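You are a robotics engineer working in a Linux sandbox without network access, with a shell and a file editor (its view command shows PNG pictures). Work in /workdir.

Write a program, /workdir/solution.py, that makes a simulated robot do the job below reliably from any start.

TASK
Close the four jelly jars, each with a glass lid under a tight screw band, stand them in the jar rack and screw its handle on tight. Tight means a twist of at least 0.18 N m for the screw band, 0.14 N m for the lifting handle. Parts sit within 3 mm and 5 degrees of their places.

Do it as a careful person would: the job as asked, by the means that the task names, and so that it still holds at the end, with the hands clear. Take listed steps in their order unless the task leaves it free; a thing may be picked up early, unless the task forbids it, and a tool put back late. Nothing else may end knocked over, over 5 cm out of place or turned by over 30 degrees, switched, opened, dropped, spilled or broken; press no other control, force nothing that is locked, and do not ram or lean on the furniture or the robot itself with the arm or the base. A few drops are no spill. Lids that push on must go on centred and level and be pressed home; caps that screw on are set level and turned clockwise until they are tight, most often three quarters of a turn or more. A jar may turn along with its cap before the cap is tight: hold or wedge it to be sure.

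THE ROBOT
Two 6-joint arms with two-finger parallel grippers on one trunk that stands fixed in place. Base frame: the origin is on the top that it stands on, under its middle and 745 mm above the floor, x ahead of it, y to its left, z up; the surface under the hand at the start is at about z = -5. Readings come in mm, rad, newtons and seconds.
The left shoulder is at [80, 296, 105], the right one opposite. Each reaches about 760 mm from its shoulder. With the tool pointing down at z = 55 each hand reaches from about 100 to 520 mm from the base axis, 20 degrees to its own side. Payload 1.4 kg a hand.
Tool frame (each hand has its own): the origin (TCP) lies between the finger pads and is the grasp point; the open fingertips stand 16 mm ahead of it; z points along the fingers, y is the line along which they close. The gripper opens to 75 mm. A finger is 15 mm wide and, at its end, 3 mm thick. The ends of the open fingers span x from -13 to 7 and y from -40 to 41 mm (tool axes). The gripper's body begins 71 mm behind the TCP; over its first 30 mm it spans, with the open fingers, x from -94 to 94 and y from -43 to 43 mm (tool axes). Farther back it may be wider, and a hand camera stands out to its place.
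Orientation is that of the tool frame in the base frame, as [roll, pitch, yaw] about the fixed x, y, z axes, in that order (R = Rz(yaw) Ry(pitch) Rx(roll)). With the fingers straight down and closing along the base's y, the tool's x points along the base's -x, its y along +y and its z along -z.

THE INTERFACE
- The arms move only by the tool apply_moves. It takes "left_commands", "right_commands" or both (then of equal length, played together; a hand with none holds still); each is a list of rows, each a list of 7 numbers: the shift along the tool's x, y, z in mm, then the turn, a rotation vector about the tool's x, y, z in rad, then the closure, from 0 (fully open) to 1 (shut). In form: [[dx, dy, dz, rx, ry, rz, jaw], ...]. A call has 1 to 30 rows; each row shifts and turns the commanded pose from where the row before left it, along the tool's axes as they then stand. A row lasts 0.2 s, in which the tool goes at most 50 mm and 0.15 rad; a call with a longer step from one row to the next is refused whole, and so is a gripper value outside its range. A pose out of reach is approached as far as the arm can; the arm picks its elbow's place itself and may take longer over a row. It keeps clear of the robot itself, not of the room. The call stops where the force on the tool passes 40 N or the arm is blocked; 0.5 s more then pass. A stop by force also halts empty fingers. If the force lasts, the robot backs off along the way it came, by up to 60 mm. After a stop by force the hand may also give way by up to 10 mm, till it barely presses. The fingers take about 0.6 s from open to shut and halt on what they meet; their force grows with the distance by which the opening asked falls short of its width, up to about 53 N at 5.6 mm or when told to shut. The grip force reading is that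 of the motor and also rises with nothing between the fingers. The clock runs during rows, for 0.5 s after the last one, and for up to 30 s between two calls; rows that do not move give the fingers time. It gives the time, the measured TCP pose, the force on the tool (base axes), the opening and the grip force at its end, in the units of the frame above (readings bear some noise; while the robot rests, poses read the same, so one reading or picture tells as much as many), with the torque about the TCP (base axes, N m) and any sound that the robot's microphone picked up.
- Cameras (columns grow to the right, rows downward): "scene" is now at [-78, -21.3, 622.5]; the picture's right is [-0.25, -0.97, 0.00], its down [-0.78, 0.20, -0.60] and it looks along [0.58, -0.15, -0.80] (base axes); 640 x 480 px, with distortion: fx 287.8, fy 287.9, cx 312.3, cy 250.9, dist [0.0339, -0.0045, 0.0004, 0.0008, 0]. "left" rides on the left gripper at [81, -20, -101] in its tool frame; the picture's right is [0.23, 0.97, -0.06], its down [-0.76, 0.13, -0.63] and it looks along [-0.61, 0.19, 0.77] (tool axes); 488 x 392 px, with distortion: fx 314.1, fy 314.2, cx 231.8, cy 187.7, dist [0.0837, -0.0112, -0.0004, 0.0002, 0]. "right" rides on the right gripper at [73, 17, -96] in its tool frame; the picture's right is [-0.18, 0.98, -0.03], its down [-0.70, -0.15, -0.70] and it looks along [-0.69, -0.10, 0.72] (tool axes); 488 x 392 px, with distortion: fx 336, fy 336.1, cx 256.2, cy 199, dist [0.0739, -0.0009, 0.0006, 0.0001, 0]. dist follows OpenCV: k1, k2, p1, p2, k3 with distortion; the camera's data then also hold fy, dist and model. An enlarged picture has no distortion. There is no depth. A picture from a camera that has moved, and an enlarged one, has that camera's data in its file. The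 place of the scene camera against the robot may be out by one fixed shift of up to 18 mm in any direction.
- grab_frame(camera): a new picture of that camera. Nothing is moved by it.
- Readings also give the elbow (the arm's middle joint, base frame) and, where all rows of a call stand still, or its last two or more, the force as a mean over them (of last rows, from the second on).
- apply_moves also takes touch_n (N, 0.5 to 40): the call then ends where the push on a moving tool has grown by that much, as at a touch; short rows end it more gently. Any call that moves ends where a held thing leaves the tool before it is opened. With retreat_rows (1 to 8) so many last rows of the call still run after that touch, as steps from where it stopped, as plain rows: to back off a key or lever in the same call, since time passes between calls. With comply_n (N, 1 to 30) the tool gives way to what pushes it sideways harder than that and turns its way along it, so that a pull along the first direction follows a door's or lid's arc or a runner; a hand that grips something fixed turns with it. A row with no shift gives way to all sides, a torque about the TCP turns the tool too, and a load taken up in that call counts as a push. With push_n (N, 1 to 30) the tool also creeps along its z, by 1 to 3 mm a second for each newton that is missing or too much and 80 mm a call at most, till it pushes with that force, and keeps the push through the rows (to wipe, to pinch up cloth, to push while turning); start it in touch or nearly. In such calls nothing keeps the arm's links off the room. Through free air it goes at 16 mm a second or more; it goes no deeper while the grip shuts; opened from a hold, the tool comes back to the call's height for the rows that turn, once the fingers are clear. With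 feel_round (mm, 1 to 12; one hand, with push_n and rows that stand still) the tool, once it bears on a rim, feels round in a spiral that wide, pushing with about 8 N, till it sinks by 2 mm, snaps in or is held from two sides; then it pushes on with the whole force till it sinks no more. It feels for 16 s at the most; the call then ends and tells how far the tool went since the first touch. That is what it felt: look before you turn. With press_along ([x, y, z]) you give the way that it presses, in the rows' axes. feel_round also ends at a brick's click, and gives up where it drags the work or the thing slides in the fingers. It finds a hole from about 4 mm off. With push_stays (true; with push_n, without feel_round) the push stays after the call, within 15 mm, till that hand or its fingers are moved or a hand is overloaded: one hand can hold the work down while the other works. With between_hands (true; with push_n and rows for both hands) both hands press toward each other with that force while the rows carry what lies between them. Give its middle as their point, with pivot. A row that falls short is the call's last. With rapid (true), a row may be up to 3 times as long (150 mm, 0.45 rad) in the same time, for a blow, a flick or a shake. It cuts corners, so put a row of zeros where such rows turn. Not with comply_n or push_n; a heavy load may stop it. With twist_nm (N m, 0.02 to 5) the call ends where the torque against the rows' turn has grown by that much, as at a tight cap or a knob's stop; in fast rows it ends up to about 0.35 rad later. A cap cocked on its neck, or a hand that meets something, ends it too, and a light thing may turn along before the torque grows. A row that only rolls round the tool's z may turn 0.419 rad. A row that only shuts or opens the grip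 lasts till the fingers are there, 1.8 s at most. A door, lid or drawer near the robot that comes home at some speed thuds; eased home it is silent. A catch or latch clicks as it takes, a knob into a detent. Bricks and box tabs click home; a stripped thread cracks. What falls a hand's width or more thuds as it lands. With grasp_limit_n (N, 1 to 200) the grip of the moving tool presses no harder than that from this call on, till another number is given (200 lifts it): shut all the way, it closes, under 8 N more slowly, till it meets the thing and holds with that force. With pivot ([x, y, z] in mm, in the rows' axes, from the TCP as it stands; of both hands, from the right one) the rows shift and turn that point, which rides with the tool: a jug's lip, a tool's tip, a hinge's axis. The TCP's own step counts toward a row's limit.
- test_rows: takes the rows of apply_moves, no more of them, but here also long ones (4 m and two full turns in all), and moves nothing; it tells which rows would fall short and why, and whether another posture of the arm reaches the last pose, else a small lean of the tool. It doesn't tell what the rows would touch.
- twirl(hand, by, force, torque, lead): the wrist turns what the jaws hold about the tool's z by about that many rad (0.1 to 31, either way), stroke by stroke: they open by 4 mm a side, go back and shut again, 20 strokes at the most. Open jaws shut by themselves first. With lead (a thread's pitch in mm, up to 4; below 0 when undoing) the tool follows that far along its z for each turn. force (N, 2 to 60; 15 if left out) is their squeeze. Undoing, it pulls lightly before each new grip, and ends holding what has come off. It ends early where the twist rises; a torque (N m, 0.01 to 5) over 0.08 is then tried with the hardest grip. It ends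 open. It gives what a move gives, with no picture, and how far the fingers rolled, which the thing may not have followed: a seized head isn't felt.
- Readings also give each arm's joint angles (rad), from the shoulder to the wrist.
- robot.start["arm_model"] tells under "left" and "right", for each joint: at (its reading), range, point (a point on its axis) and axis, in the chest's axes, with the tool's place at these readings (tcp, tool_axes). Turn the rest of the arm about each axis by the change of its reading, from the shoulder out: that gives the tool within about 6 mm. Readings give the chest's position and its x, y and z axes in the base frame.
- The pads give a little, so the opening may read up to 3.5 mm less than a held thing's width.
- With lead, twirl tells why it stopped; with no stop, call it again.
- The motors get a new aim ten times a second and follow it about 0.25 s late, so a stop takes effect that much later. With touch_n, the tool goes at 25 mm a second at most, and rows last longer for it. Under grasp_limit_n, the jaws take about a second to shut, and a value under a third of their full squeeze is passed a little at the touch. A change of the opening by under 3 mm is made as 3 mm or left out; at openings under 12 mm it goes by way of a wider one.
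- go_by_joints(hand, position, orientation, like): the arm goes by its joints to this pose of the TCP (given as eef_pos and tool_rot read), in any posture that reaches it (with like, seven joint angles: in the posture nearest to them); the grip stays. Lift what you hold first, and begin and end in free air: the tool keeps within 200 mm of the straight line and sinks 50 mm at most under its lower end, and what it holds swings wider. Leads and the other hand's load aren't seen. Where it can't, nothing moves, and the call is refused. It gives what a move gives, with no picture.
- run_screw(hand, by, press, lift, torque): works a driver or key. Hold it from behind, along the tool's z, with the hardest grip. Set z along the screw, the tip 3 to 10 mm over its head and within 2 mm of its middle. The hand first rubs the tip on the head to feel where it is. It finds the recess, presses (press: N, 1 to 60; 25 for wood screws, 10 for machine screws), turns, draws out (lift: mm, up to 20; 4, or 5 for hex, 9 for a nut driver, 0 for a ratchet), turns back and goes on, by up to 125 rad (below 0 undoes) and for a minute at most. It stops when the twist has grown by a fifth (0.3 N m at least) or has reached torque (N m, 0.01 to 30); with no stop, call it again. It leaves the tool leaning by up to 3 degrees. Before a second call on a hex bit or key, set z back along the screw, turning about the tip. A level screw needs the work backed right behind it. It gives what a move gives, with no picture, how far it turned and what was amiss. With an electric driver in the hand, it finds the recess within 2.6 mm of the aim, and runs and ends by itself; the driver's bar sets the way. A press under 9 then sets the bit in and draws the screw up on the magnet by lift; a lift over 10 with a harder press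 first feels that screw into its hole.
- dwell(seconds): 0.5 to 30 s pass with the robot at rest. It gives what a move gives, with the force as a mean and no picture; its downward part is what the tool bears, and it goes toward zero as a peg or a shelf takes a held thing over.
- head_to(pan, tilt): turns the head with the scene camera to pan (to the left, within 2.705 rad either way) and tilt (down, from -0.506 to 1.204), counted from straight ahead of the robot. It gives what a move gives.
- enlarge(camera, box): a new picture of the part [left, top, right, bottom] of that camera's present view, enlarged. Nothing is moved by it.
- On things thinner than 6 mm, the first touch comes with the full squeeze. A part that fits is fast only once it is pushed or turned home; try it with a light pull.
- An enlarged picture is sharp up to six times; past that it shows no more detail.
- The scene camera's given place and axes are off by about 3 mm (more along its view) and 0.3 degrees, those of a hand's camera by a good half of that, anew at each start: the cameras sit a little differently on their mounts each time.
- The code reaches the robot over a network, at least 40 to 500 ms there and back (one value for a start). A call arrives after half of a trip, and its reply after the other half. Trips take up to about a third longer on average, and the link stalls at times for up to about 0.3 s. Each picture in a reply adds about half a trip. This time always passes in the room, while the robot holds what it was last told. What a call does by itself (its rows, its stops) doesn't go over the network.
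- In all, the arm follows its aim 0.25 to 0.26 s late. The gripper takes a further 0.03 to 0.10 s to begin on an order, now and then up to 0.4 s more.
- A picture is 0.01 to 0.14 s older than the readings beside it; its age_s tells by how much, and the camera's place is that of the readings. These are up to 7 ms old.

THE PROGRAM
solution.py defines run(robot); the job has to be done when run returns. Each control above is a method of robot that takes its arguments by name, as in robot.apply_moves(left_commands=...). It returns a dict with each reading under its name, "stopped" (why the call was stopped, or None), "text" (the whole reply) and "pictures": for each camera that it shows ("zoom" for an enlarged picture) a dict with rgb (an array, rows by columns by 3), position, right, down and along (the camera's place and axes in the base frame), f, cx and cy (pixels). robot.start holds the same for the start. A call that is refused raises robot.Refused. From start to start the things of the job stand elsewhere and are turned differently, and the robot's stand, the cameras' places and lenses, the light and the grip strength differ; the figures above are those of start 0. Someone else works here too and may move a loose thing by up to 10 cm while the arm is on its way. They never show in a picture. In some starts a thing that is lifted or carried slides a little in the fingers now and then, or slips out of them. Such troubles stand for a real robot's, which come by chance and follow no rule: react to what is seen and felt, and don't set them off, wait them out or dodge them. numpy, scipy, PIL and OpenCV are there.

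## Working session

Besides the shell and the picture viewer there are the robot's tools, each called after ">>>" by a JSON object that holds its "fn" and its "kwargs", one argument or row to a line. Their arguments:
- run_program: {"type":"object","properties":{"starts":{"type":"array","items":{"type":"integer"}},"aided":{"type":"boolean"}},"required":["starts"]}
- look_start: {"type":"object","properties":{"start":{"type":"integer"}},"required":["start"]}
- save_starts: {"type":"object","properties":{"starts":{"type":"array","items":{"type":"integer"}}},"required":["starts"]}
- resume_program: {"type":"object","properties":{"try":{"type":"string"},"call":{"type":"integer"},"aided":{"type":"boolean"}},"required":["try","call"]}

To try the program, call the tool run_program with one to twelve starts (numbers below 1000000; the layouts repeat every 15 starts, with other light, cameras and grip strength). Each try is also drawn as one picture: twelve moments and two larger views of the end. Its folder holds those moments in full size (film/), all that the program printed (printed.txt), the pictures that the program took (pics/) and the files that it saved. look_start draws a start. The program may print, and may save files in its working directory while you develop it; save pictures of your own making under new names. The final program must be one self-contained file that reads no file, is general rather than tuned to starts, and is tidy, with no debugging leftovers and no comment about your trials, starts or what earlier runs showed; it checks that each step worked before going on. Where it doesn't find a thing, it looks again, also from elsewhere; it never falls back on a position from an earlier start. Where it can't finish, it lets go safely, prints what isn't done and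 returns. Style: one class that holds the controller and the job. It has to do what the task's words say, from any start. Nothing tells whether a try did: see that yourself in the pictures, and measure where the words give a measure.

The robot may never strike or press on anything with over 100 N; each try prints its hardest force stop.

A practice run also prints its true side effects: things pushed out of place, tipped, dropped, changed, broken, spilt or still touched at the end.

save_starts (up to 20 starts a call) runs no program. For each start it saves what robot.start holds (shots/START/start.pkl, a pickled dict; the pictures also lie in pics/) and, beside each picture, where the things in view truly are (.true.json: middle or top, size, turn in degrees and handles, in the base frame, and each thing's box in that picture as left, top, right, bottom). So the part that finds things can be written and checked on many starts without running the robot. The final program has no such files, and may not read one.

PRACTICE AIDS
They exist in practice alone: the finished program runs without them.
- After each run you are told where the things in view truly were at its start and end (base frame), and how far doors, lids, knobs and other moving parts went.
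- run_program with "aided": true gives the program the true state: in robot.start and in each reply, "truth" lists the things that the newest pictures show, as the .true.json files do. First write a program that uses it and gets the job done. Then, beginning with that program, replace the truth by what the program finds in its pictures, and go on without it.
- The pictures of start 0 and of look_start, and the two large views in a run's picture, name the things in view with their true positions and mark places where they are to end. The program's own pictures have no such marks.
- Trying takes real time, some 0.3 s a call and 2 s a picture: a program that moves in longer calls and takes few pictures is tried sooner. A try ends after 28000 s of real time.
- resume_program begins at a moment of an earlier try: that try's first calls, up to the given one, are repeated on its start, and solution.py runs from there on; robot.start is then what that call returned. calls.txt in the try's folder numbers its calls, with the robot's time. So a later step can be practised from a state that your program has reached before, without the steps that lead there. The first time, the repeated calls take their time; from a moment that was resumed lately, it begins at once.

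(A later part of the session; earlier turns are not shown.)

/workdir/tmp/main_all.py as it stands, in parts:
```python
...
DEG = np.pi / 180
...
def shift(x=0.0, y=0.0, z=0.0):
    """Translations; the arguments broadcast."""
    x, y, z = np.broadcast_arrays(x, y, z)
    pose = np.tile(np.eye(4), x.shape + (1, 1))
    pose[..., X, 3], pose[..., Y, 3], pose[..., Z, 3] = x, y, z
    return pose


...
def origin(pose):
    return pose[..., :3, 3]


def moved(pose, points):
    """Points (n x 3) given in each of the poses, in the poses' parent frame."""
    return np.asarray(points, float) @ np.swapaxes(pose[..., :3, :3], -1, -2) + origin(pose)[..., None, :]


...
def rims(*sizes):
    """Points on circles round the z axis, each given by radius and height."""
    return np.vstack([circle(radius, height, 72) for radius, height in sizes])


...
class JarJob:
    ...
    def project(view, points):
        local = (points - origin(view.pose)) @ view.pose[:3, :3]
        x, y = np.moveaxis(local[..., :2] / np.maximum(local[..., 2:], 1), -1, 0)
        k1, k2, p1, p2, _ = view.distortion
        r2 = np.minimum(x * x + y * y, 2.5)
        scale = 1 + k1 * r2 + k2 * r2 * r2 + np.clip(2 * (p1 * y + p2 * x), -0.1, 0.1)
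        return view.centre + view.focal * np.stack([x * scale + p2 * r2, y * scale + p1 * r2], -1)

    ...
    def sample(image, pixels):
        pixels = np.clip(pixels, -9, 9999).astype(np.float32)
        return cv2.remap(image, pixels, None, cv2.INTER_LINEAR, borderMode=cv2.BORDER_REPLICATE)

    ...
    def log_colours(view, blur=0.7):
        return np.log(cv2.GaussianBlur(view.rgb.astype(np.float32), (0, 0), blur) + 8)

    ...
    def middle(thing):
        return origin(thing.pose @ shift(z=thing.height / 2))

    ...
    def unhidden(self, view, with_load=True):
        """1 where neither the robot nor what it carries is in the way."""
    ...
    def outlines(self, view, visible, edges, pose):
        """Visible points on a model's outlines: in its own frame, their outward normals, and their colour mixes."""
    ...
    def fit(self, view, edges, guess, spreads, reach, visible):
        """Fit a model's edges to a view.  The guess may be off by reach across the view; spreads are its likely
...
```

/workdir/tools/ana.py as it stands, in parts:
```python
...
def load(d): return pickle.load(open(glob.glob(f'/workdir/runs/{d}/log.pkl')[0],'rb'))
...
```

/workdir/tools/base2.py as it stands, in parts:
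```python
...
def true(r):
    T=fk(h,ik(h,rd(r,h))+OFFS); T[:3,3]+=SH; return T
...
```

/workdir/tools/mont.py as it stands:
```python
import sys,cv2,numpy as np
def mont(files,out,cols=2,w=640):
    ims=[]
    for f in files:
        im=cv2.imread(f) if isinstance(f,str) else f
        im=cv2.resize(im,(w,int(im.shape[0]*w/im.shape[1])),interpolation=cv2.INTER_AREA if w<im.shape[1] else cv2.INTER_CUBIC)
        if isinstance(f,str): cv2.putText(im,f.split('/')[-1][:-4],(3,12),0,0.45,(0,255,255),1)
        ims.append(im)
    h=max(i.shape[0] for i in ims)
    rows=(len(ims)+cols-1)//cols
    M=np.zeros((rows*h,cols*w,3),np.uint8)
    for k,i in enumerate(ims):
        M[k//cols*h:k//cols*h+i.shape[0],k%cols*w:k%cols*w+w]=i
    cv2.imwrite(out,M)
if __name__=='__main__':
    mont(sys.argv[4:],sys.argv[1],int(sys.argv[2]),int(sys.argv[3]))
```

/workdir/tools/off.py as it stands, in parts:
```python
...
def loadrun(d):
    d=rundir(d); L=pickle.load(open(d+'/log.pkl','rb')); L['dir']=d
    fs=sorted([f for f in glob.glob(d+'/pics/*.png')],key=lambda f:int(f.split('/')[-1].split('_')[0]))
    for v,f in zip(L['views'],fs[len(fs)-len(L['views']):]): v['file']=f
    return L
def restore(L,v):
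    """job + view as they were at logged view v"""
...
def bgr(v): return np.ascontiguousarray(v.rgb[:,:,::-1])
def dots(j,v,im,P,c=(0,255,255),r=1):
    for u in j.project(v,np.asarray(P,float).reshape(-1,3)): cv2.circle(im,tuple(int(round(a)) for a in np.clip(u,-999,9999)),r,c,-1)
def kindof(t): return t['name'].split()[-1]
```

```bash
cd /workdir && cat dev/40_find.py dev/45_fit.py dev/debug.py dev/x_run.py tools/off.py tools/ed.py tools/build.sh
```

```text
    # ---------------------------------------------------------------- finding things

    @staticmethod
    def middle(thing):
        return origin(thing.pose @ shift(z=thing.height / 2))

    @staticmethod
    def cylinder(x, y, radius, top):
        return np.vstack([circle(radius, 0, 16), circle(radius, top, 16)]) + (x, y, 0)

    def blank(self, view, mask, points):
        """Strike the outline of a convex body out of a mask."""
        points = points[moved(inv(view.pose), points)[:, Z] > 10]
        if len(points) > 2:
            outline = cv2.convexHull(np.clip(self.project(view, points), -9000, 9000).round().astype(np.int32))
            cv2.fillConvexPoly(mask, outline, 0)

    def unhidden(self, view, with_load=True):
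        """1 where neither the robot nor what it carries is in the way."""
        mask = np.ones(view.rgb.shape[:2], np.float32)
        ball = np.concatenate([np.roll(circle(1.1, count=8), k, axis=1) for k in range(3)])
        for row in self.fixtures():
            self.blank(view, mask, self.cylinder(*row))
        for arm in self.arms:
            tool = view.pose @ inv(arm.mount) if arm is view.arm else self.tool(arm)
            for side in (-1, 1):
                finger = [(x, side * (arm.width / 2 + y), z) for xs, ys, z in FINGER_SECTIONS for x in xs for y in ys]
                self.blank(view, mask, moved(tool, finger))
            self.blank(view, mask, moved(tool, list(itertools.product((-95, 10), (-62, 62), (-100, -58)))))
            if arm.load and with_load:
                body = self.cylinder(0, 0, arm.load.radius + 2, arm.load.height + 1)
                self.blank(view, mask, moved(tool @ arm.load_pose, body))
            centres, radii, _ = self.spheres(arm, self.joints(arm), load=(None, None))
            self.blank(view, mask, np.vstack([self.base(arm) + (15, 0, 0) + 38 * ball, centres[-1] + 42 * ball]))
            for centre, radius in zip(centres, radii):
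                if radius >= 20 and norm(centre - origin(view.pose)) > 170:
                    self.blank(view, mask, centre + radius * ball)
        return mask

    def colours(self, view):
        """Masks of the table and of grey, pale, gold and red things, judged against the table's green."""
        logs = self.log_colours(view)
        name = view.arm.name if view.arm else "scene"
        if name not in self.table_colours:
            greenness = logs[..., 1] - np.maximum(logs[..., 0], logs @ np.float32([0.5, 0, 0.5]))
            self.table_colours[name] = np.median(logs[greenness > np.percentile(greenness, 80)], axis=0)
        logs = logs - self.table_colours[name]
        red, blue, light = logs[..., 0] - logs[..., 1], logs[..., 2] - logs[..., 1], logs.mean(2)
        tinted = 0.6 * red + 0.4 * blue > 0.085
        masks = {"table": ~tinted & (np.abs(red - blue) < 0.3) & (light > -0.95),
                 "grey": tinted & (red < 0.48) & (blue > -0.08),
                 "red": red > np.clip(0.5 - 0.4 * blue, 0.5, 0.72)}
        masks["gold"] = (blue < -0.2) & (red - blue > 0.42) & ~masks["red"]
        masks["pale"] = masks["grey"] & (light > -0.35)
        return {key: mask.astype(np.float32) for key, mask in masks.items()}

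    def seen_share(self, view, mask, visible, points):
        """For each set of points, the share of its visible points that lie on the mask, and the share visible."""
        pixels = self.project(view, points)
        inside = ((pixels >= 0) & (pixels <= view.size - 1)).all(-1)
        columns, rows = np.moveaxis(np.clip(pixels.round(), 0, view.size - 1).astype(int), -1, 0)
        weights = visible[rows, columns] * inside
        return (mask[rows, columns] * weights).sum(-1) / np.maximum(weights.sum(-1), 1), weights.mean(-1)

    def table_map(self, views, colour):
        """For each cell of the table, the share of views that show that colour there; NaN if none shows the cell."""
        shares, counts = np.moveaxis([self.seen_share(view, self.colours(view)[colour], self.unhidden(view),
                                                      CELLS[:, :, None]) for view in views], 0, 1).sum(1)
        return np.where(counts > 0, shares / np.maximum(counts, 1), np.nan)

    @staticmethod
    def disc(radius):
        ticks = np.arange(-int(radius / CELL), int(radius / CELL) + 1) * CELL
        return (np.hypot(*np.meshgrid(ticks, ticks)) <= radius).astype(np.uint8)

    def find_rack(self, views):
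        """World pose of the rack's plate as the head's camera sees it, or None."""
        grey, table = (np.nan_to_num(self.table_map(views, colour), nan=0.4) for colour in ("grey", "table"))
        inner, outer = self.disc(100).astype(float), self.disc(140) - np.pad(self.disc(120), int(20 / CELL)) * 1.0
        score = cv2.filter2D(grey, -1, inner / inner.sum()) * cv2.filter2D(table, -1, outer / outer.sum())
        for _ in range(3):
            guess = shift_to(CELLS[np.unravel_index(np.argmax(score), score.shape)] + (0, 0, PLATE_TOP))
            self.turn_head(np.arctan2(guess[Y, 3], guess[X, 3] + 80) / 2)
            seen = self.see_rack(self.look(None, origin(guess), 150), guess)
            if seen is not None:
                return seen
            score[norm(CELLS - origin(guess), axis=2) < 100] = 0
        return None

    @staticmethod
    def levelled(pose, height):
        return shift(*origin(pose)[:2], height) @ turn(Z, np.arctan2(pose[Y, X], pose[X, X]))

    def map_clutter(self, views):
        """Fence off whatever is large and not the table, and note where the table lies free."""
        table = self.table_map(views, "table")
        foreign = (table < 0.5) & (norm(CELLS - origin(self.rack), axis=2) > 135)
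        large = cv2.morphologyEx(foreign.astype(np.uint8), cv2.MORPH_OPEN, self.disc(65))
        large = cv2.morphologyEx(cv2.dilate(large, self.disc(60)) & foreign, cv2.MORPH_OPEN, self.disc(40))
        large = cv2.dilate(large, self.disc(20)) & foreign
        closed = cv2.morphologyEx((table >= 0.5).astype(np.uint8), cv2.MORPH_CLOSE, self.disc(160))
        self.on_table = (cv2.erode(closed & ~large, self.disc(25)) > 0) & (CELLS[..., X] > -50)
        for arm in self.arms:
            large[(CELLS[..., X] < 150) | (norm((CELLS - self.base(arm))[..., :2], axis=2) < 260)] = 0
        edge = large > cv2.erode(large, self.disc(CELL))
        edge[::8, ::8] |= large[::8, ::8] > 0
        posts = CELLS[edge & (np.hypot(CELLS[..., X] - 60, np.abs(CELLS[..., Y]) - 300) < 760)]
        posts = posts[np.unique(posts[:, :2] // 40, axis=0, return_index=True)[1], :2]
        self.clutter = np.column_stack([posts, np.tile((30, CLUTTER_HEIGHT), (len(posts), 1))])

    def detect(self, view):
        """Kind and rough pose of each loose thing that a view shows on the table."""
        masks, visible = self.colours(view), self.unhidden(view)
        self.blank(view, visible, self.cylinder(*origin(self.rack)[:2], PLATE_RADIUS + 3, 12))
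        for thing in self.things:
            if thing.stage == RACKED:
                self.blank(view, visible, self.cylinder(*origin(thing.pose)[:2], thing.radius + 4, 105))
        places = CELLS[self.on_table & (norm(CELLS - origin(self.rack), axis=2) > PLATE_RADIUS + 10)]
        thirds = [(x, y, 0) for x in (-1, 0, 1) for y in (-1, 0, 1)]
        found = []
        for kind, (colour, least, contrast, inside, outside) in TEMPLATES.items():
            image = 0.5 * (masks[colour] + 1 - masks["table"])
            near = places[self.seen_share(view, masks[colour], visible, places[:, None] + inside)[0] > least / 2]
            near = (near[:, None] + np.multiply(thirds, CELL / 3)).reshape(-1, 3)
            if kind == "handle":
                frames = (shift_to(near)[:, None] @ turn(Z, round_angles(24))).reshape(-1, 4, 4)
            else:
                frames = shift_to(near) @ turn(Z, np.arctan2(*(origin(view.pose) - near).T[1::-1]))
            while len(frames):
                within, seen = self.seen_share(view, image, visible, moved(frames, inside))
                around, seen_around = self.seen_share(view, image, visible, moved(frames, outside))
                coloured, _ = self.seen_share(view, masks[colour], visible, moved(frames, inside))
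                good = (within - around > contrast) & (coloured > least)
                good &= seen + seen_around > (1.75 if kind == "handle" else 1.35)
                if good.any():
                    frame = frames[np.argmax(good * (within - around + 0.2 * seen))]
                    found.append((kind, frame @ HANDLE_LYING if kind == "handle" else frame))
                    radius, height = SIZES[kind]
                    self.blank(view, visible, self.cylinder(*origin(frame)[:2], radius, height + 14 * (kind == "jar")))
                    good &= norm(origin(frames) - origin(frame), axis=1) > 1.6 * radius
                frames = frames[good]
        return found

    def loose(self, kind=None):
        """The things that stand by themselves on the table, as far as is known."""
        return [thing for thing in self.things if kind in (None, thing.kind) and thing.stage != RACKED
                and not any(thing is arm.load for arm in self.arms)]

    def at_hand(self, kind):
        return [thing for thing in self.loose(kind) if not thing.lost]

    def take_stock(self, view):
        """Bring the list of things up to date with a view: some may be new, some may have been moved."""
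        table, visible = self.colours(view)["table"], self.unhidden(view)
        for thing in self.loose():
            points = moved(thing.pose, self.thing_spheres(thing)[:, :3] * (1.15, 1.15, 1))
            bare, seen = self.seen_share(view, table, visible, points)
            thing.lost |= bool(seen > 0.6 and bare > 0.5)
        found = [SimpleNamespace(kind=kind, pose=pose, radius=SIZES[kind][0], height=SIZES[kind][1], stage=OPEN,
                                 lost=False, failures=0) for kind, pose in self.detect(view)]

        def apart(first, second):
            return norm((self.middle(first) - self.middle(second))[:2])

        for new in sorted(found, key=lambda new: min((apart(new, old) for old in self.loose(new.kind)), default=0)):
            if any(apart(new, old) < 36 for old in self.at_hand(new.kind)):
                continue
            lost = [old for old in self.loose(new.kind) if old.lost]
            if lost:
                old = min(lost, key=lambda old: apart(new, old))
                old.pose, old.lost = new.pose, False
            else:
                self.things.append(new)

    def search(self, found):
        """Look over the table till found() holds: with the head, then with the hands where it is hidden."""
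        views = []
        for pan in HEAD_PANS:
            if found():
                return True
            for arm in self.arms:
                self.park(arm)
            views.append(self.turn_head(pan))
            self.take_stock(views[-1])
        reaches = np.array([norm((CELLS - self.base(arm))[..., :2], axis=2) for arm in self.arms])
        doubtful = self.on_table & (reaches.min(0) < 680) & ~(self.table_map(views, "table") > 0.3)
        self.unseen_height = SIZES["jar"][1] + 10
        for _ in range(16):
            for x, y, radius, _ in self.obstacles([thing for thing in self.things if thing.lost]):
                doubtful &= norm(CELLS - (x, y, 0), axis=2) > radius
            room = cv2.filter2D(doubtful * 1.0, -1, self.disc(35) / self.disc(35).sum())
            if found() or room.max() < 0.15:
                break
            cell = np.unravel_index(np.argmax(room), room.shape)
            doubtful &= norm(CELLS - CELLS[cell], axis=2) > 50
            arm = self.arms[np.argmin(reaches[:, cell[0], cell[1]])]
            joints, merit = self.viewpoints(arm, CELLS[cell], (250, 480), 25)
            if len(joints):
                self.park(self.other(arm))
                self.travel(arm, joints[np.argmax(merit)])
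                view = self.look(arm)
                self.take_stock(view)
                doubtful &= ~(self.table_map([view], "table") > 0.3)
        self.unseen_height = 0.0
        return found()

    def survey(self):
        """Fold the arms out of the way, find the rack, calibrate against it and find all the parts."""
        for arm in self.arms:
            start = self.joints(arm)
            raised = np.append(start[0], PARKED[1:])
            self.follow(arm, [np.linspace(start, raised, 41), np.linspace(raised, PARKED, 41)], 0.88)
        for aside in (0, 0.25, -0.25):
            views = [self.turn_head(pan + aside) for pan in HEAD_PANS]
            seen = self.find_rack(views)
            if seen is not None:
                break
        else:
            raise RuntimeError("the rack is nowhere to be seen")
        self.scene_shift[Z] += PLATE_TOP - seen[Z, 3]
        self.rack = self.levelled(seen, PLATE_TOP)
        self.map_clutter([self.place_camera(view, None) for view in views])
        for view in views:
            self.take_stock(view)
        for arm in self.arms:
            self.calibrate(arm)
            self.park(arm)
        self.search(lambda: all(len(self.at_hand(kind)) >= count for kind, count in COUNTS.items()))
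        self.unseen_height = 0.0

    # ---------------------------------------------------------------- measuring things

    def outlines(self, view, visible, edges, pose):
        """Visible points on a model's outlines: in its own frame, their outward normals, and their colour mixes."""
        points, normals, mixes = [], [], []
        for body, mix in edges:
            pixels = self.project(view, moved(pose, body))
            corners = cv2.convexHull(pixels.astype(np.float32), returnPoints=False)[:, 0]
            corners = np.append(corners, corners[0])
            sides = np.diff(pixels[corners], axis=0)
            run = np.concatenate([[0], np.cumsum(norm(sides, axis=1))])
            stations = np.linspace(0, run[-1], 72, endpoint=False)
            points.append(np.transpose([np.interp(stations, run, column) for column in body[corners].T]))
            normals.append(sides[np.searchsorted(run, stations, "right") - 1, ::-1] * (1, -1))
            mixes.append(np.tile(mix or (0, 0, 0), (len(stations), 1)))
        points, normals, mixes = np.vstack(points), np.vstack(normals), np.vstack(mixes)
        shown = self.seen_share(view, visible, visible, moved(pose, points)[:, None])[1] > 0
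        return points[shown], normals[shown] / norm(normals[shown], axis=1, keepdims=True), mixes[shown]

    def edge_strength(self, image, pixels, across, mixes):
        """How much the colour changes at pixels (points x trials x 2), over the step across of each point."""
        change = self.sample(image, pixels - across[:, None]) - self.sample(image, pixels + across[:, None])
        light = change.mean(-1, keepdims=True)
        plain = norm(change - 0.65 * light, axis=-1)
        return np.where(mixes.any(1)[:, None], np.maximum((change * mixes[:, None]).sum(-1), 0) / 2, plain)

    def fit(self, view, edges, guess, spreads, reach, visible):
        """Fit a model's edges to a view.  The guess may be off by reach across the view; spreads are its likely
        errors along and about its own axes.  Returns the pose and the share of the edges that were found."""
        per_mm = view.focal[0] / max(moved(inv(view.pose) @ guess, edges[0][0])[:, Z].mean(), 30)
        points, normals, mixes = self.outlines(view, visible, edges, guess)
        if len(points) < 25:
            return guess, 0.0
        trials = np.mgrid[-reach:reach + 1, -reach:reach + 1].reshape(2, -1).T
        pixels = self.project(view, moved(guess, points))
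        strength = self.edge_strength(self.log_colours(view, 0.5 * per_mm), pixels[:, None] + trials * per_mm,
                                      normals * 0.7 * per_mm, mixes)
        targets = pixels + trials[np.argmax((strength / (strength + 0.08)).mean(0))] * per_mm
        image, values, sharp = self.log_colours(view, max(0.1 * per_mm, 0.7)), np.zeros(6), slice(None)

        def pose_at(values):
            change = values * spreads
            return guess @ pose_of(Rotation.from_rotvec(change[3:] * DEG), change[:3])

        def misses(values):
            return ((self.project(view, moved(pose_at(values), points)) - targets) * normals).sum(1)[sharp] / per_mm

        for window in (2.5, 1.8, 1.2, 0.8, 0.6, 0.6):
            values = least_squares(lambda v: np.append(np.tanh(misses(v) / (0.6 * window)) * 1.5 * window + 0.1 * misses(v), v), values).x
            points, normals, mixes = self.outlines(view, visible, edges, pose_at(values))
            if len(points) < 25:
                return guess, 0.0
            offsets, rows = np.linspace(-2, 2, 41) * window, np.arange(len(points))
            pixels = self.project(view, moved(pose_at(values), points))
            strength = self.edge_strength(image, pixels[:, None] + normals[:, None] * offsets[:, None] * per_mm,
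                                          normals * max(0.2 * per_mm, 1), mixes)
            peaks = (strength[:, 1:-1] >= strength[:, :-2]) & (strength[:, 1:-1] >= strength[:, 2:])
            best = 1 + np.argmax(peaks * (np.sqrt(strength) * np.exp(-0.5 * (offsets / window) ** 2))[:, 1:-1], axis=1)
            sharp = (strength[rows, best] > 0.035) & peaks[rows, best - 1]
            found = offsets[best] + 0.1 * window * self.peak_offset(*(strength[rows, best + k] for k in (-1, 0, 1)))
            targets = pixels + normals * found[:, None] * per_mm
        return pose_at(values), np.mean(sharp & (np.abs(found) < max(0.45, 1 / per_mm)))



import pickle, time, traceback, copy, sys
np.set_printoptions(precision=1, suppress=True, linewidth=220)
class Spy:
    def __init__(s, robot):
        s.r = robot; s.start = robot.start; s.Refused = robot.Refused; s.n = 0; s.t = robot.start.get('t', 0); s.truth = robot.start.get('truth', [])
        s.out = open('log.txt', 'w'); s.t0 = time.time()
    def say(s, *a):
        print(f'[{s.n} {s.t:.0f}]', *a, file=s.out, flush=True)
    def __getattr__(s, name):
        def f(**k):
            r = getattr(s.r, name)(**k); s.n += 1; s.t = r.get('t', s.t)
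            if r.get('pictures'): s.truth = r.get('truth', [])
            x = [l for l in r['text'].split('\n') if any(w in l.lower() for w in ('sound', 'stopp', 'short', 'reach', 'thud', 'crack', 'click', 'left the', 'heard'))]
            if x: s.say('!!', x)
            return r
        return f
class Debug(JarJob):
    def __init__(s, robot):
        s.spy = Spy(robot); s.say = s.spy.say; s.views = []; s.moves = []
        super().__init__(s.spy)
    def where(s):
        return '/'.join(f.name for f in traceback.extract_stack()[:-2] if hasattr(JarJob, f.name) and f.name not in ('look', 'send', 'play', 'follow', 'persist', 'do'))
    def look(s, arm=None, point=None, radius=None):
        v = super().look(arm, point, radius)
        d = {k: x for k, x in vars(v).items() if k not in ('rgb', 'arm')}
        s.views.append(copy.deepcopy(dict(d, n=s.spy.n, name=arm.name if arm else 'scene', where=s.where(), point=point, truth=s.spy.truth,
                        state=s.state())))
        return v
    def state(s):
        d = {k: v for k, v in vars(s).items() if k not in ('spy', 'say', 'views', 'moves', 'robot', 'reading', 'lenses', 'random')}
        d['reading'] = {k: v for k, v in s.reading.items() if k not in ('pictures', 'text', 'truth', 'arm_model')}
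        return d
    def send(s, arm, steps, **k):
        c = arm.command; r = super().send(arm, steps, **k); R = s.reading; h = arm.name
        s.moves.append(dict(n=s.spy.n, t=R['t'], h=h, cmd=c, got=s.read_pose(h), qc=s.joints(arm, c), q=s.joints(arm), F=R[h + '_contact_force'], T=R[h + '_wrist_torque'], w=arm.width, where=s.where(), rows=len(steps)))
        return r
    def fit_arm(s, arm, sg):
        m = super().fit_arm(arm, sg)
        s.say('cal', arm.name, np.round(arm.offsets / DEG, 2).tolist(), arm.base_shift, origin(arm.mount) - origin(arm.given_mount), m); return m
    def take_stock(s, view):
        a = [(t.pose.copy(), t.lost) for t in s.things]; super().take_stock(view)
        ch = [(t.kind, s.middle(t)[:2], 'LOST' if t.lost else 'moved' if i < len(a) else 'new') for i, t in enumerate(s.things) if i >= len(a) or t.lost != a[i][1] or norm(t.pose - a[i][0]) > 1]
        if ch: s.say('stock', ' '.join(f'{k}{p}{w}' for k, p, w in ch))
    def save(s):
        pickle.dump(dict(views=s.views, moves=s.moves, state=s.state(), lenses={k: {a: b for a, b in vars(v).items() if a not in ('rgb', 'arm')} for k, v in s.lenses.items()}), open('log.pkl', 'wb'))
def run(robot):
    j=Debug(robot)
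    try:
        j.survey()
        print({k:len(j.at_hand(k)) for k in COUNTS}, j.spy.t)
        for k,n in (('jar',2),('handle',1),('lid',1),('band',1)):
            a=j.arms[k in('lid','band')]
            for t in sorted(j.at_hand(k),key=lambda t:abs(norm((j.middle(t)-j.base(a))[:2])-280))[:n]:
                j.park(j.other(a)); m=j.middle(t); az=np.arctan2(*(m-j.base(a))[1::-1])
                for hd in (-1.2,0,1.2):
                    P=np.array([shift(m[0],m[1],115 if k=='jar' else 58)@turn(Z,az+hd+d)@turn(Y,-ti*DEG)@DOWN for d in(0,-.3,.3) for ti in (0,10,20,30)])
                    c=j.strain(a,P[:,None])+np.arange(12)*.05
                    if np.isfinite(c.min()):
                        j.travel(a,P[np.argmin(c)]); j.look(a,m,62 if k=='jar' else 48)
    except RuntimeError as e: print('ERR',e); j.say(traceback.format_exc())
    finally: j.save()
"""offline helpers: load the dev program as module M"""
import sys,glob,pickle,json,types,cv2,time,copy,os
import numpy as np
sys.path.insert(0,'/workdir/tools')
from mont import mont
src=''.join(open(f).read() for f in sorted(glob.glob('/workdir/dev/[0-9]*.py')))
open('/workdir/tmp/main_all.py','w').write(src)
exec(compile(src,'/workdir/tmp/main_all.py','exec'))
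np.set_printoptions(precision=2,suppress=True,linewidth=220)
if os.path.exists('/workdir/tmp/m.png'): os.remove('/workdir/tmp/m.png')
def fromshot(s):
    st=pickle.load(open(f'/workdir/shots/{s}/start.pkl','rb'))
    return JarJob(SimpleNamespace(start=st))
def rundir(d): return sorted(glob.glob(f'/workdir/runs/{d}'))[-1]
def loadrun(d):
    d=rundir(d); L=pickle.load(open(d+'/log.pkl','rb')); L['dir']=d
    fs=sorted([f for f in glob.glob(d+'/pics/*.png')],key=lambda f:int(f.split('/')[-1].split('_')[0]))
    for v,f in zip(L['views'],fs[len(fs)-len(L['views']):]): v['file']=f
    return L
def restore(L,v):
    """job + view as they were at logged view v"""
    j=JarJob.__new__(JarJob); vars(j).update(copy.deepcopy(v['state'])); j.random=np.random.default_rng(0)
    vars(j).setdefault('table_colours',{})
    for t in j.things: vars(t).setdefault('stage',0)
    w=SimpleNamespace(**{k:v[k] for k in ('size','given','pose','focal','centre','distortion')})
    w.rgb=cv2.imread(v['file'])[:,:,::-1].copy()
    w.arm={a.name:a for a in j.arms}.get(v['name'])
    return j,w
def bgr(v): return np.ascontiguousarray(v.rgb[:,:,::-1])
def dots(j,v,im,P,c=(0,255,255),r=1):
    for u in j.project(v,np.asarray(P,float).reshape(-1,3)): cv2.circle(im,tuple(int(round(a)) for a in np.clip(u,-999,9999)),r,c,-1)
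def kindof(t): return t['name'].split()[-1]
import glob
def ed(old,new,n=1):
    fs=[f for f in glob.glob('/workdir/dev/[0-9]*.py')+['/workdir/dev/debug.py'] if old in open(f).read()]
    c=sum(open(f).read().count(old) for f in fs)
    if c!=n and n>0 or c==0: print('EDIT FAILED',c,repr(old[:70])); return
    for f in fs:
        s=open(f).read(); open(f,'w').write(s.replace(old,new))
def method(name,new):
    import re
    for f in glob.glob('/workdir/dev/[0-9]*.py'):
        s=open(f).read(); m=re.search(r'(    @staticmethod\n)?    def '+name+r'\(.*?\n(?=    @|    def |    # ---|\S|\Z)',s,re.S)
        if m: open(f,'w').write(s[:m.start()]+(new.strip('\n')+'\n\n' if new else '')+s[m.end():]); return
    print('NO METHOD',name)
#!/bin/bash
# build.sh [run file]  : practice build with logging;  build.sh final : the real thing
cd /workdir
if [ "$1" = final ]; then cat dev/[0-9]*.py dev/final_run.py > solution.py; else cat dev/[0-9]*.py dev/debug.py dev/${1:-x_run}.py > solution.py; fi
python -m py_compile solution.py
```

View /workdir/start0/pics/000_scene.png

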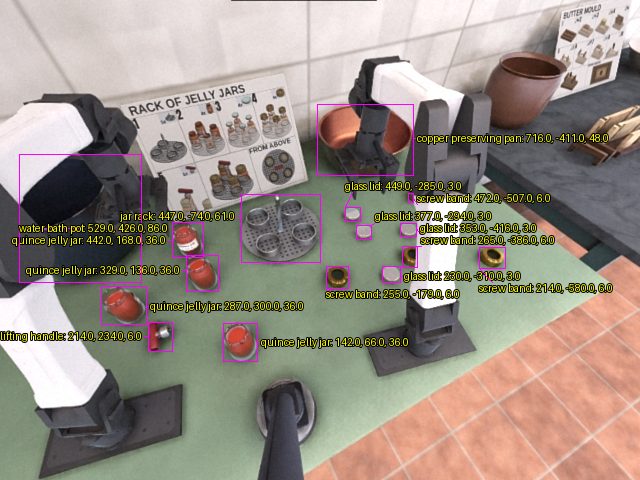

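```bash
cd /workdir && cat > tmp/a.py <<'E'
import sys; sys.path.insert(0,'tools')
from off import *
L=pickle.load(open('tmp/layouts.pkl','rb'))
print(L[0][0]); print([t for t in L[0] if 'handle' in t['name']])
for k in range(15):
    print(k,' '.join(f"{kindof(t)[:3]}({(t.get('middle') or t.get('centre') or t.get('top'))[0]:.0f},{(t.get('middle') or t.get('centre') or t.get('top'))[1]:.0f})" for t in L[k]))
E
python tmp/a.py; cat start0/pics/000_scene.json; ls start0 start0/pics
```

```text
{'name': 'jar rack', 'centre': [447.0, -74.0, 61.0], 'size': [220.0, 220.0, 131.0], 'yaw': -172.0, 'tilt': 0, 'foot_top_z': [-5.0, 126.0], 'box': [241, 194, 320, 262]}
[{'name': 'lifting handle', 'centre': [214.0, 234.0, 6.0], 'size': [60.0, 24.0, 42.0], 'yaw': -174.0, 'tilt': 99, 'foot_top_z': [-9.0, 21.0], 'box': [148, 322, 172, 351]}]
0 rac(447,-74) jar(142,66) lid(353,-416) jar(287,300) lid(230,-310) jar(329,136) lid(377,-294) jar(442,168) lid(449,-285) ban(265,-386) ban(214,-580) ban(472,-507) ban(255,-179) han(214,234) pot(529,426) pan(716,-411) lea(684,26)
1 rac(388,-103) jar(324,180) lid(170,-217) jar(187,104) lid(460,-361) jar(435,161) lid(241,-252) jar(148,-39) lid(227,-607) ban(173,-566) ban(247,-349) ban(304,-564) han(328,82) pot(472,374) lea(661,-108) pan(609,-528) ban(402,-605)
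2 rac(353,291) jar(196,411) lid(441,16) jar(288,495) lid(495,95) jar(579,391) lid(319,-151) jar(582,579) lid(373,-42) ban(165,-164) ban(299,19) ban(227,-102) ban(102,171) han(380,548) pan(508,-213) lea(725,241)
3 rac(273,-131) jar(303,144) lid(451,-144) jar(169,197) lid(420,-432) jar(440,42) lid(450,-534) jar(282,255) lid(235,-368) ban(175,-444) ban(428,-324) ban(478,-232) han(287,67) pot(568,372) lea(664,-63) pan(710,-521) ban(253,-459)
4 rac(352,-196) jar(167,6) jar(255,80) lid(405,-698) jar(194,138) lid(197,-525) jar(379,42) ban(267,-675) ban(400,-504) ban(423,-416) ban(171,-607) han(313,178) pot(634,276) lea(671,-186) pan(682,-627) lid(145,-406) lid(245,-423)
5 rac(308,-217) jar(230,172) lid(238,-403) jar(255,-37) lid(326,-506) jar(114,-51) lid(268,-721) jar(366,136) lid(463,-482) ban(550,-449) ban(356,-423) ban(118,-432) ban(383,-658) han(444,-119) pot(586,244) lea(643,-176) pan(675,-616)
6 rac(265,339) jar(264,627) lid(361,69) jar(50,578) lid(198,-73) jar(129,814) lid(296,21) jar(180,722) lid(374,-64) ban(118,49) ban(249,131) ban(340,202) ban(117,141) han(248,547) lea(598,398) pan(674,-55)
7 rac(350,220) jar(335,652) lid(342,-238) jar(198,418) lid(363,68) jar(552,522) lid(428,-33) jar(481,450) lid(183,159) ban(147,67) ban(277,-103) ban(460,56) ban(91,-74) han(284,442) pan(558,-220) lea(706,162) pot(677,656)
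8 rac(368,201) jar(213,293) lid(98,-16) jar(350,460) lid(158,-290) jar(152,69) lid(235,-64) jar(210,534) lid(45,-130) ban(360,41) ban(364,-89) ban(299,-173) ban(250,11) han(482,341) pan(519,-278) lea(629,130) pot(632,633)
9 rac(259,-221) jar(151,129) jar(133,-25) lid(203,-765) jar(268,43) lid(211,-410) jar(416,39) lid(410,-465) ban(17,-450) ban(47,-584) ban(281,-763) ban(320,-425) han(443,-91) lea(591,-276) pot(589,162) lid(263,-595) pan(494,-796)
10 rac(286,326) jar(152,477) lid(327,-150) jar(304,588) lid(279,-194) jar(376,495) lid(381,-82) lid(273,67) ban(82,107) ban(470,69) ban(462,224) ban(386,99) han(186,632) pan(565,-167) lea(632,255) jar(415,624) pot(659,745)
11 rac(277,-229) jar(71,-105) lid(453,-466) jar(149,-41) lid(237,-464) jar(330,-51) lid(264,-605) jar(390,80) lid(352,-415) ban(48,-647) ban(148,-657) ban(86,-529) ban(201,-544) han(368,171) lea(603,-146) pot(544,261) pan(504,-689)
12 rac(385,250) jar(140,425) lid(398,83) jar(467,599) lid(195,93) jar(226,493) lid(147,234) jar(535,483) lid(294,-222) ban(364,-51) ban(161,-34) ban(325,71) ban(391,16) han(512,405) pan(599,-252) lea(697,270) pot(747,734)
13 rac(257,-298) jar(43,-103) lid(179,-521) jar(147,-15) lid(249,-646) jar(395,-103) lid(135,-641) jar(366,84) lid(162,-815) ban(36,-587) ban(80,-530) ban(427,-523) ban(257,-532) han(279,-3) lea(591,-415) pot(554,195) pan(505,-870)
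14 rac(290,73) jar(151,363) lid(200,-179) jar(263,400) lid(324,-104) jar(295,252) lid(137,-153) jar(423,372) lid(244,-82) ban(445,-404) ban(146,-240) ban(405,-97) ban(423,-251) han(329,544) pan(682,-361) pot(591,569)
{"position": [-78.0, -21.3, 622.5], "right": [-0.2525, -0.9676, 0.0], "down": [-0.775, 0.2022, -0.5988], "along": [0.5794, -0.1512, -0.8009], "f": 287.8, "cx": 312.3, "cy": 250.9, "fy": 287.9, "dist": [0.0339, -0.0045, 0.0004, 0.0008, 0], "model": "radial", "age_s": 0.115}start0:
pics

start0/pics:
000_left.json
000_left.png
000_right.json
000_right.png
000_scene.json
000_scene.png
```

```bash
cd /workdir && ls runs/010_start4 runs/012_start4 && cut -c1-200 runs/012_start4/calls.txt | tail -22; echo; cut -c1-260 runs/012_start4/printed.txt | tail -30; grep -h -i "feel\|felt" runs/01[02]*/*.txt | cut -c1-400 | head
```

```text
runs/010_start4:
calls.txt
film
film.png
log.pkl
pics
printed.txt
solution.py

runs/012_start4:
calls.txt
film
film.png
log.pkl
pics
printed.txt
solution.py
1 3.6 s apply_moves
2 7.3 s apply_moves
3 8.6 s head_to
4 8.7 s grab_frame
5 10.3 s head_to
6 10.4 s grab_frame
7 12.0 s head_to
8 12.1 s grab_frame
9 16.1 s apply_moves
10 20.2 s apply_moves
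11 22.3 s head_to
12 22.4 s grab_frame
13 24.0 s head_to
14 24.1 s grab_frame
15 25.7 s head_to
16 25.8 s grab_frame

[-0.023  0.001  0.    -0.001 -0.021 -0.005] 3.6
[-0.014  0.001  0.     0.    -0.016 -0.002] 7.3
[0.019 0.    0.    0.002 0.019 0.005] 16.1
[ 0.027 -0.004  0.005 -0.007  0.024  0.003] 20.2
[]
feel 72.9 [167.07  11.33 100.24] F [-0.94, -0.92, 8.98] T [0.09, 0.0, -0.09] g 50.0 56.5 None ['the right tool went since the first touch: [0.3, 0.0, 0.1]']
```

```bash
cd /workdir && cut -c1-220 runs/010_start4/printed.txt | tail -40; grep -n "push_n\|feel_round\|twirl\|twist" runs/010_start4/solution.py | cut -c1-220
```

```text
      [(' jar', [166.0, 6.0, 40.0], 97.0, 2, [-2.0, 82.0]), (' lid', [164.0, 6.0, 83.0], -7.0, 2, [74.0, 91.0]), ('band', [164.0, 5.0, 88.0], -46.0, 2, [76.0, 100.0])]
turn 77.5 [158.39  10.04  98.28] F [3.0, 1.4, 18.1] T [-0.06, 0.1, 0.11] g 50.0 57.2 None []
      [(' jar', [164.0, 7.0, 41.0], 96.0, 3, [-2.0, 84.0]), (' lid', [161.0, 8.0, 83.0], -7.0, 3, [74.0, 92.0]), ('band', [162.0, 7.0, 88.0], -115.0, 4, [75.0, 100.0])]
turn 79.8 [159.9   15.75  97.76] F [2.7, -4.4, 16.7] T [-0.17, -0.07, 0.08] g 50.0 56.3 None []
      [(' jar', [165.0, 8.0, 41.0], 95.0, 4, [-2.0, 85.0]), (' lid', [163.0, 12.0, 84.0], -9.0, 4, [74.0, 93.0]), ('band', [163.0, 11.0, 87.0], 175.0, 4, [74.0, 100.0])]
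open 81.0 [160.41  18.85  92.29] F [1.06, -1.71, 6.4] T [-0.06, 0.0, 0.03] g 74.9 0.1 None []
      [(' jar', [166.0, 6.0, 40.0], 95.0, 0, [-1.0, 81.0]), (' lid', [165.0, 6.0, 82.0], -7.0, 0, [75.0, 90.0]), ('band', [166.0, 6.0, 86.0], 175.0, 0, [75.0, 96.0])]
back 88.3 [165.95   6.56  91.69] F [0.5, 2.9, 1.4] T [0.0, 0.0, 0.0] g 74.9 0.1 None []
regrip 89.8 [165.96   7.77  92.14] F [0.43, 0.92, 1.01] T [-0.08, 0.02, -0.03] g 50.0 59.3 None []
      [(' jar', [167.0, 5.0, 40.0], 95.0, 1, [-2.0, 81.0]), (' lid', [166.0, 4.0, 82.0], -7.0, 1, [75.0, 90.0]), ('band', [166.0, 5.0, 86.0], 175.0, 1, [75.0, 97.0])]
turn 92.2 [164.5    6.57  90.01] F [1.5, 4.1, 16.7] T [-0.14, 0.36, 0.11] g 50.0 58.6 None []
      [(' jar', [167.0, 4.0, 40.0], 89.0, 2, [-2.0, 83.0]), (' lid', [165.0, 3.0, 83.0], -13.0, 2, [74.0, 91.0]), ('band', [166.0, 4.0, 86.0], 107.0, 2, [74.0, 97.0])]
turn 94.5 [162.97   8.4   89.11] F [4.2, 0.9, 18.4] T [-0.04, 0.11, 0.05] g 50.0 58.3 None []
      [(' jar', [167.0, 4.0, 41.0], 87.0, 2, [-2.0, 83.0]), (' lid', [164.0, 4.0, 83.0], -14.0, 2, [74.0, 92.0]), ('band', [165.0, 5.0, 85.0], 38.0, 2, [73.0, 97.0])]
turn 96.8 [162.43   9.43  88.54] F [3.2, -3.0, 19.5] T [-0.01, -0.2, 0.06] g 50.0 58.4 None []
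      [(' jar', [164.0, 4.0, 41.0], 79.0, 2, [-2.0, 83.0]), (' lid', [163.0, 5.0, 83.0], -23.0, 2, [74.0, 92.0]), ('band', [164.0, 6.0, 85.0], -31.0, 2, [73.0, 97.0])]
open 98.0 [162.86  12.62  82.94] F [1.15, -1.27, 6.32] T [-0.04, 0.04, 0.05] g 74.9 0.0 None []
      [(' jar', [164.0, 2.0, 40.0], 79.0, 0, [-1.0, 81.0]), (' lid', [165.0, 3.0, 82.0], -26.0, 0, [75.0, 90.0]), ('band', [164.0, 2.0, 84.0], -31.0, 0, [73.0, 94.0])]
back 105.4 [164.02   2.23  88.84] F [-0.5, -3.1, -1.7] T [0.01, -0.02, -0.07] g 74.9 0.1 None []
regrip 106.9 [164.98   3.54  89.61] F [-0.04, 0.16, 1.27] T [-0.05, -0.02, -0.04] g 50.0 58.6 None []
      [(' jar', [164.0, 2.0, 40.0], 78.0, 1, [-2.0, 81.0]), (' lid', [165.0, 0.0, 82.0], -26.0, 1, [74.0, 90.0]), ('band', [164.0, 1.0, 84.0], -31.0, 1, [73.0, 95.0])]
turn 109.3 [163.83   2.25  87.92] F [0.0, 3.1, 18.2] T [-0.18, 0.42, 0.1] g 50.0 58.5 None []
      [(' jar', [165.0, 0.0, 40.0], 72.0, 2, [-2.0, 83.0]), (' lid', [164.0, -1.0, 83.0], -32.0, 2, [74.0, 91.0]), ('band', [164.0, 0.0, 84.0], -99.0, 2, [72.0, 96.0])]
turn 111.6 [161.08   4.15  86.93] F [3.1, -0.3, 16.9] T [0.03, 0.14, 0.11] g 50.0 58.4 None []
      [(' jar', [165.0, 1.0, 41.0], 71.0, 2, [-2.0, 83.0]), (' lid', [163.0, 0.0, 83.0], -33.0, 2, [74.0, 92.0]), ('band', [163.0, 1.0, 83.0], -168.0, 2, [71.0, 95.0])]
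turn 113.9 [151.87   7.2   86.49] F [-1.2, -2.9, 15.5] T [-0.09, -0.24, 0.07] g 50.0 57.5 None []
      [(' jar', [149.0, 4.0, 41.0], 19.0, 3, [-2.0, 83.0]), (' lid', [150.0, 4.0, 83.0], -86.0, 3, [74.0, 92.0]), ('band', [151.0, 5.0, 83.0], 124.0, 3, [71.0, 95.0])]
open 115.1 [159.66   8.13  78.68] F [-0.52, -1.58, 3.3] T [0.0, 0.04, 0.02] g 74.9 0.0 None []
      [(' jar', [148.0, 2.0, 40.0], 19.0, 0, [-1.0, 81.0]), (' lid', [147.0, 2.0, 82.0], -86.0, 0, [75.0, 90.0]), ('band', [148.0, 2.0, 82.0], 124.0, 0, [72.0, 93.0])]
back 122.6 [150.13   2.89  88.04] F [0.3, 2.1, 0.2] T [-0.01, -0.01, -0.07] g 74.9 0.0 None []
regrip 124.1 [149.94   3.99  87.92] F [0.23, 1.55, 0.39] T [-0.03, -0.01, -0.01] g 50.0 58.5 None []
      [(' jar', [147.0, 2.0, 40.0], 19.0, 0, [-2.0, 81.0]), (' lid', [147.0, 1.0, 82.0], -85.0, 0, [75.0, 90.0]), ('band', [147.0, 1.0, 82.0], 124.0, 0, [71.0, 93.0])]
turn 126.8 [148.25 -11.85  85.88] F [0.2, -1.1, 14.1] T [-0.17, 0.35, 0.13] g 50.0 58.2 None []
      [(' jar', [147.0, -13.0, 40.0], -45.0, 0, [-2.0, 81.0]), (' lid', [146.0, -12.0, 82.0], -150.0, 0, [74.0, 90.0]), ('band', [147.0, -13.0, 82.0], 57.0, 0, [71.0, 93.0])]
turn 129.0 [127.21 -11.06  85.75] F [-3.2, -2.7, 13.7] T [0.09, 0.12, 0.17] g 50.0 57.0 None []
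      [(' jar', [126.0, -12.0, 40.0], -114.0, 1, [-2.0, 81.0]), (' lid', [126.0, -11.0, 82.0], 142.0, 1, [74.0, 90.0]), ('band', [126.0, -12.0, 82.0], -12.0, 1, [71.0, 93.0])]
turn 131.3 [119.97   8.66  86.52] F [-3.1, -1.4, 15.5] T [0.05, 0.03, 0.19] g 50.0 57.6 None []
      [(' jar', [118.0, 5.0, 41.0], 179.0, 3, [-2.0, 84.0]), (' lid', [120.0, 7.0, 83.0], 74.0, 3, [74.0, 92.0]), ('band', [119.0, 6.0, 83.0], -79.0, 3, [71.0, 96.0])]
open 132.5 [144.87   9.    74.02] F [-1.42, -1.0, 5.3] T [0.0, 0.06, 0.02] g 74.9 0.0 None []
      [(' jar', [117.0, 3.0, 40.0], -180.0, 0, [-1.0, 81.0]), (' lid', [118.0, 3.0, 82.0], 76.0, 0, [75.0, 90.0]), ('band', [117.0, 3.0, 82.0], -78.0, 0, [72.0, 93.0])]
122:    raw(b,[[0,0,0,0,0,0,1]]*3,push_n=8,feel_round=4); st(b,'feel'); show(b,jar)
125:            raw(b,[[0,0,0,0,0,.15,1]]*8,push_n=15,twist_nm=.4); st(b,'turn'); show(b,jar)
```

```bash
cd /workdir && cat > tmp/a.py <<'E'
import sys; sys.path.insert(0,'tools')
from off import *
ims=[]
for s in (30,31,33,35,41,43):
    L=loadrun(f'015_start{s}')
    V=[v for v in L['views'] if v['where']=='' and abs(v['point'][2]-41)<1]
    j,w=restore(L,V[1 if s!=43 else 3]); ims.append(cv2.resize(bgr(w),(488,392)))
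print(w.size)
cv2.imwrite('tmp/m.png',np.vstack([np.hstack(ims[:3]),np.hstack(ims[3:])]))
E
python tmp/a.py
```

```text
[488 392]
```

View /workdir/tmp/m.png

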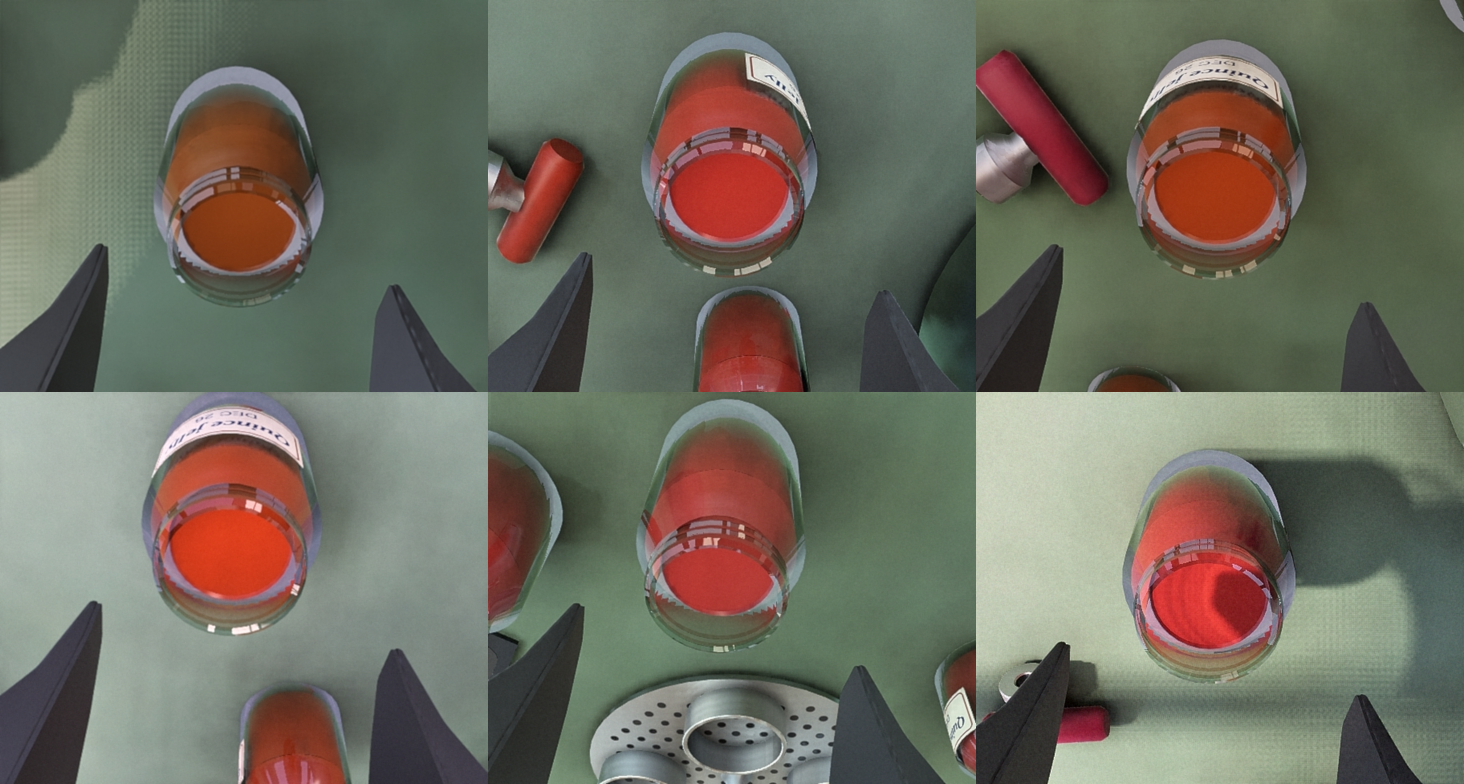

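```bash
cd /workdir && cat > tools/closeups.py <<'E'
from off import *
def closeups(kind):
    out=[]
    for d in sorted(glob.glob('/workdir/runs/01[45]_start*')):
        L=loadrun(d.split('/')[-1])
        for v in L['views']:
            if v['where']!='' : continue
            j,w=restore(L,v)
            t=min(j.things,key=lambda t:norm(j.middle(t)-v['point']))
            if t.kind!=kind: continue
            T=[x for x in v['truth'] if kindof(x)==kind]
            if not T: continue
            x=min(T,key=lambda x:norm(np.array(x['centre'][:2])-v['point'][:2]))
            R=[x for vv in L['views'] for x in vv['truth'] if kindof(x)=='rack'][0]
            off=np.append(origin(j.rack)[:2]-R['centre'][:2],-R['foot_top_z'][0])
            c=np.array(x['centre'])+off
            if norm(c[:2]-v['point'][:2])>25: continue
            out.append(SimpleNamespace(j=j,w=w,t=t,true=c,x=x,name=d[-2:],vis=j.unhidden(w)))
    return out
def draw(c,edges,pose,col=(0,255,255),im=None):
    im=bgr(c.w) if im is None else im
    p,_,_=c.j.outlines(c.w,c.vis,edges,pose); dots(c.j,c.w,im,moved(pose,p),col,0); return im
def sheet(ims,cols,scale=1):
    ims=list(ims)+[ims[0]*0]*(-len(ims)%cols)
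    m=np.vstack([np.hstack(ims[i:i+cols]) for i in range(0,len(ims),cols)])
    cv2.imwrite('/workdir/tmp/m.png',cv2.resize(m,None,fx=scale,fy=scale,interpolation=cv2.INTER_AREA))
E
cat > tmp/a.py <<'E'
import sys; sys.path.insert(0,'tools')
from closeups import *
C=closeups('jar'); print(len(C))
GLASS=(0.6,-2,1.4)
ed=[(rims((27,0),(28,1.5),(28,56),(23,66)),None),(rims((22,82)),None)]
ims=[];E=[]
for c in C:
    p,s=c.j.fit(c.w,ed,shift(*c.true[:2]),np.array([5,5,1.5,.3,.3,.01]),3,c.vis); c.p=p
    E.append([*(origin(p)-(*c.true[:2],0)),s]); ims.append(draw(c,ed,p))
E=np.array(E); print(np.median(E,0),E.std(0))
# mean response over (r,z), near / side / far thirds
rs=np.arange(12,31,.1); zs=np.arange(-4,90,.2); M=[]
for sector in (0,90,180):
    acc=0
    for c in C:
        az=np.arctan2(*(origin(c.w.pose)-origin(c.p))[1::-1]); im=c.j.log_colours(c.w,.8)
        g=np.sqrt(sum((cv2.Sobel(im,-1,a,b)**2).sum(2) for a,b in((1,0),(0,1))))/8; g=g/(g+.03)
        for a in np.arange(-40,41,10):
          for sg in(1,-1):
            an=az+sg*(sector+a)*DEG
            P=np.dstack([*np.broadcast_arrays(rs*np.cos(an),rs*np.sin(an),zs[:,None])])+origin(c.p)
            acc=acc+c.j.sample(g,c.j.project(c.w,P))
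    M.append(acc)
M.append(sum(M))
m=np.hstack([cv2.resize((a-a.min())/np.ptp(a)*255,None,fx=2,fy=1.5)[::-1] for a in M]).astype(np.uint8)
m=cv2.applyColorMap(m,cv2.COLORMAP_TURBO)
a=M[-1]; pk=np.argwhere(a==cv2.dilate(a,np.ones((15,15))))
for i,k in sorted(pk.tolist(),key=lambda p:-a[p[0],p[1]])[:12]: print(round(rs[k],1),round(zs[i],1),int(a[i,k]))
sheet(ims[1::13],3)
E
time python tmp/a.py
```

```text
76
[-1.69  1.19 -3.68  0.74] [1.85 2.41 2.07 0.13]
17.4 68.6 3222
18.6 66.4 3208
21.2 80.2 3041
20.5 77.4 3032
21.6 82.2 3009
22.0 75.0 2998
19.1 82.8 2996
20.5 70.4 2968
28.6 55.4 2914
25.7 53.6 2835
26.8 57.8 2805
27.4 51.2 2765
real	0m40.632s
user	0m37.318s
sys	0m3.465s
```

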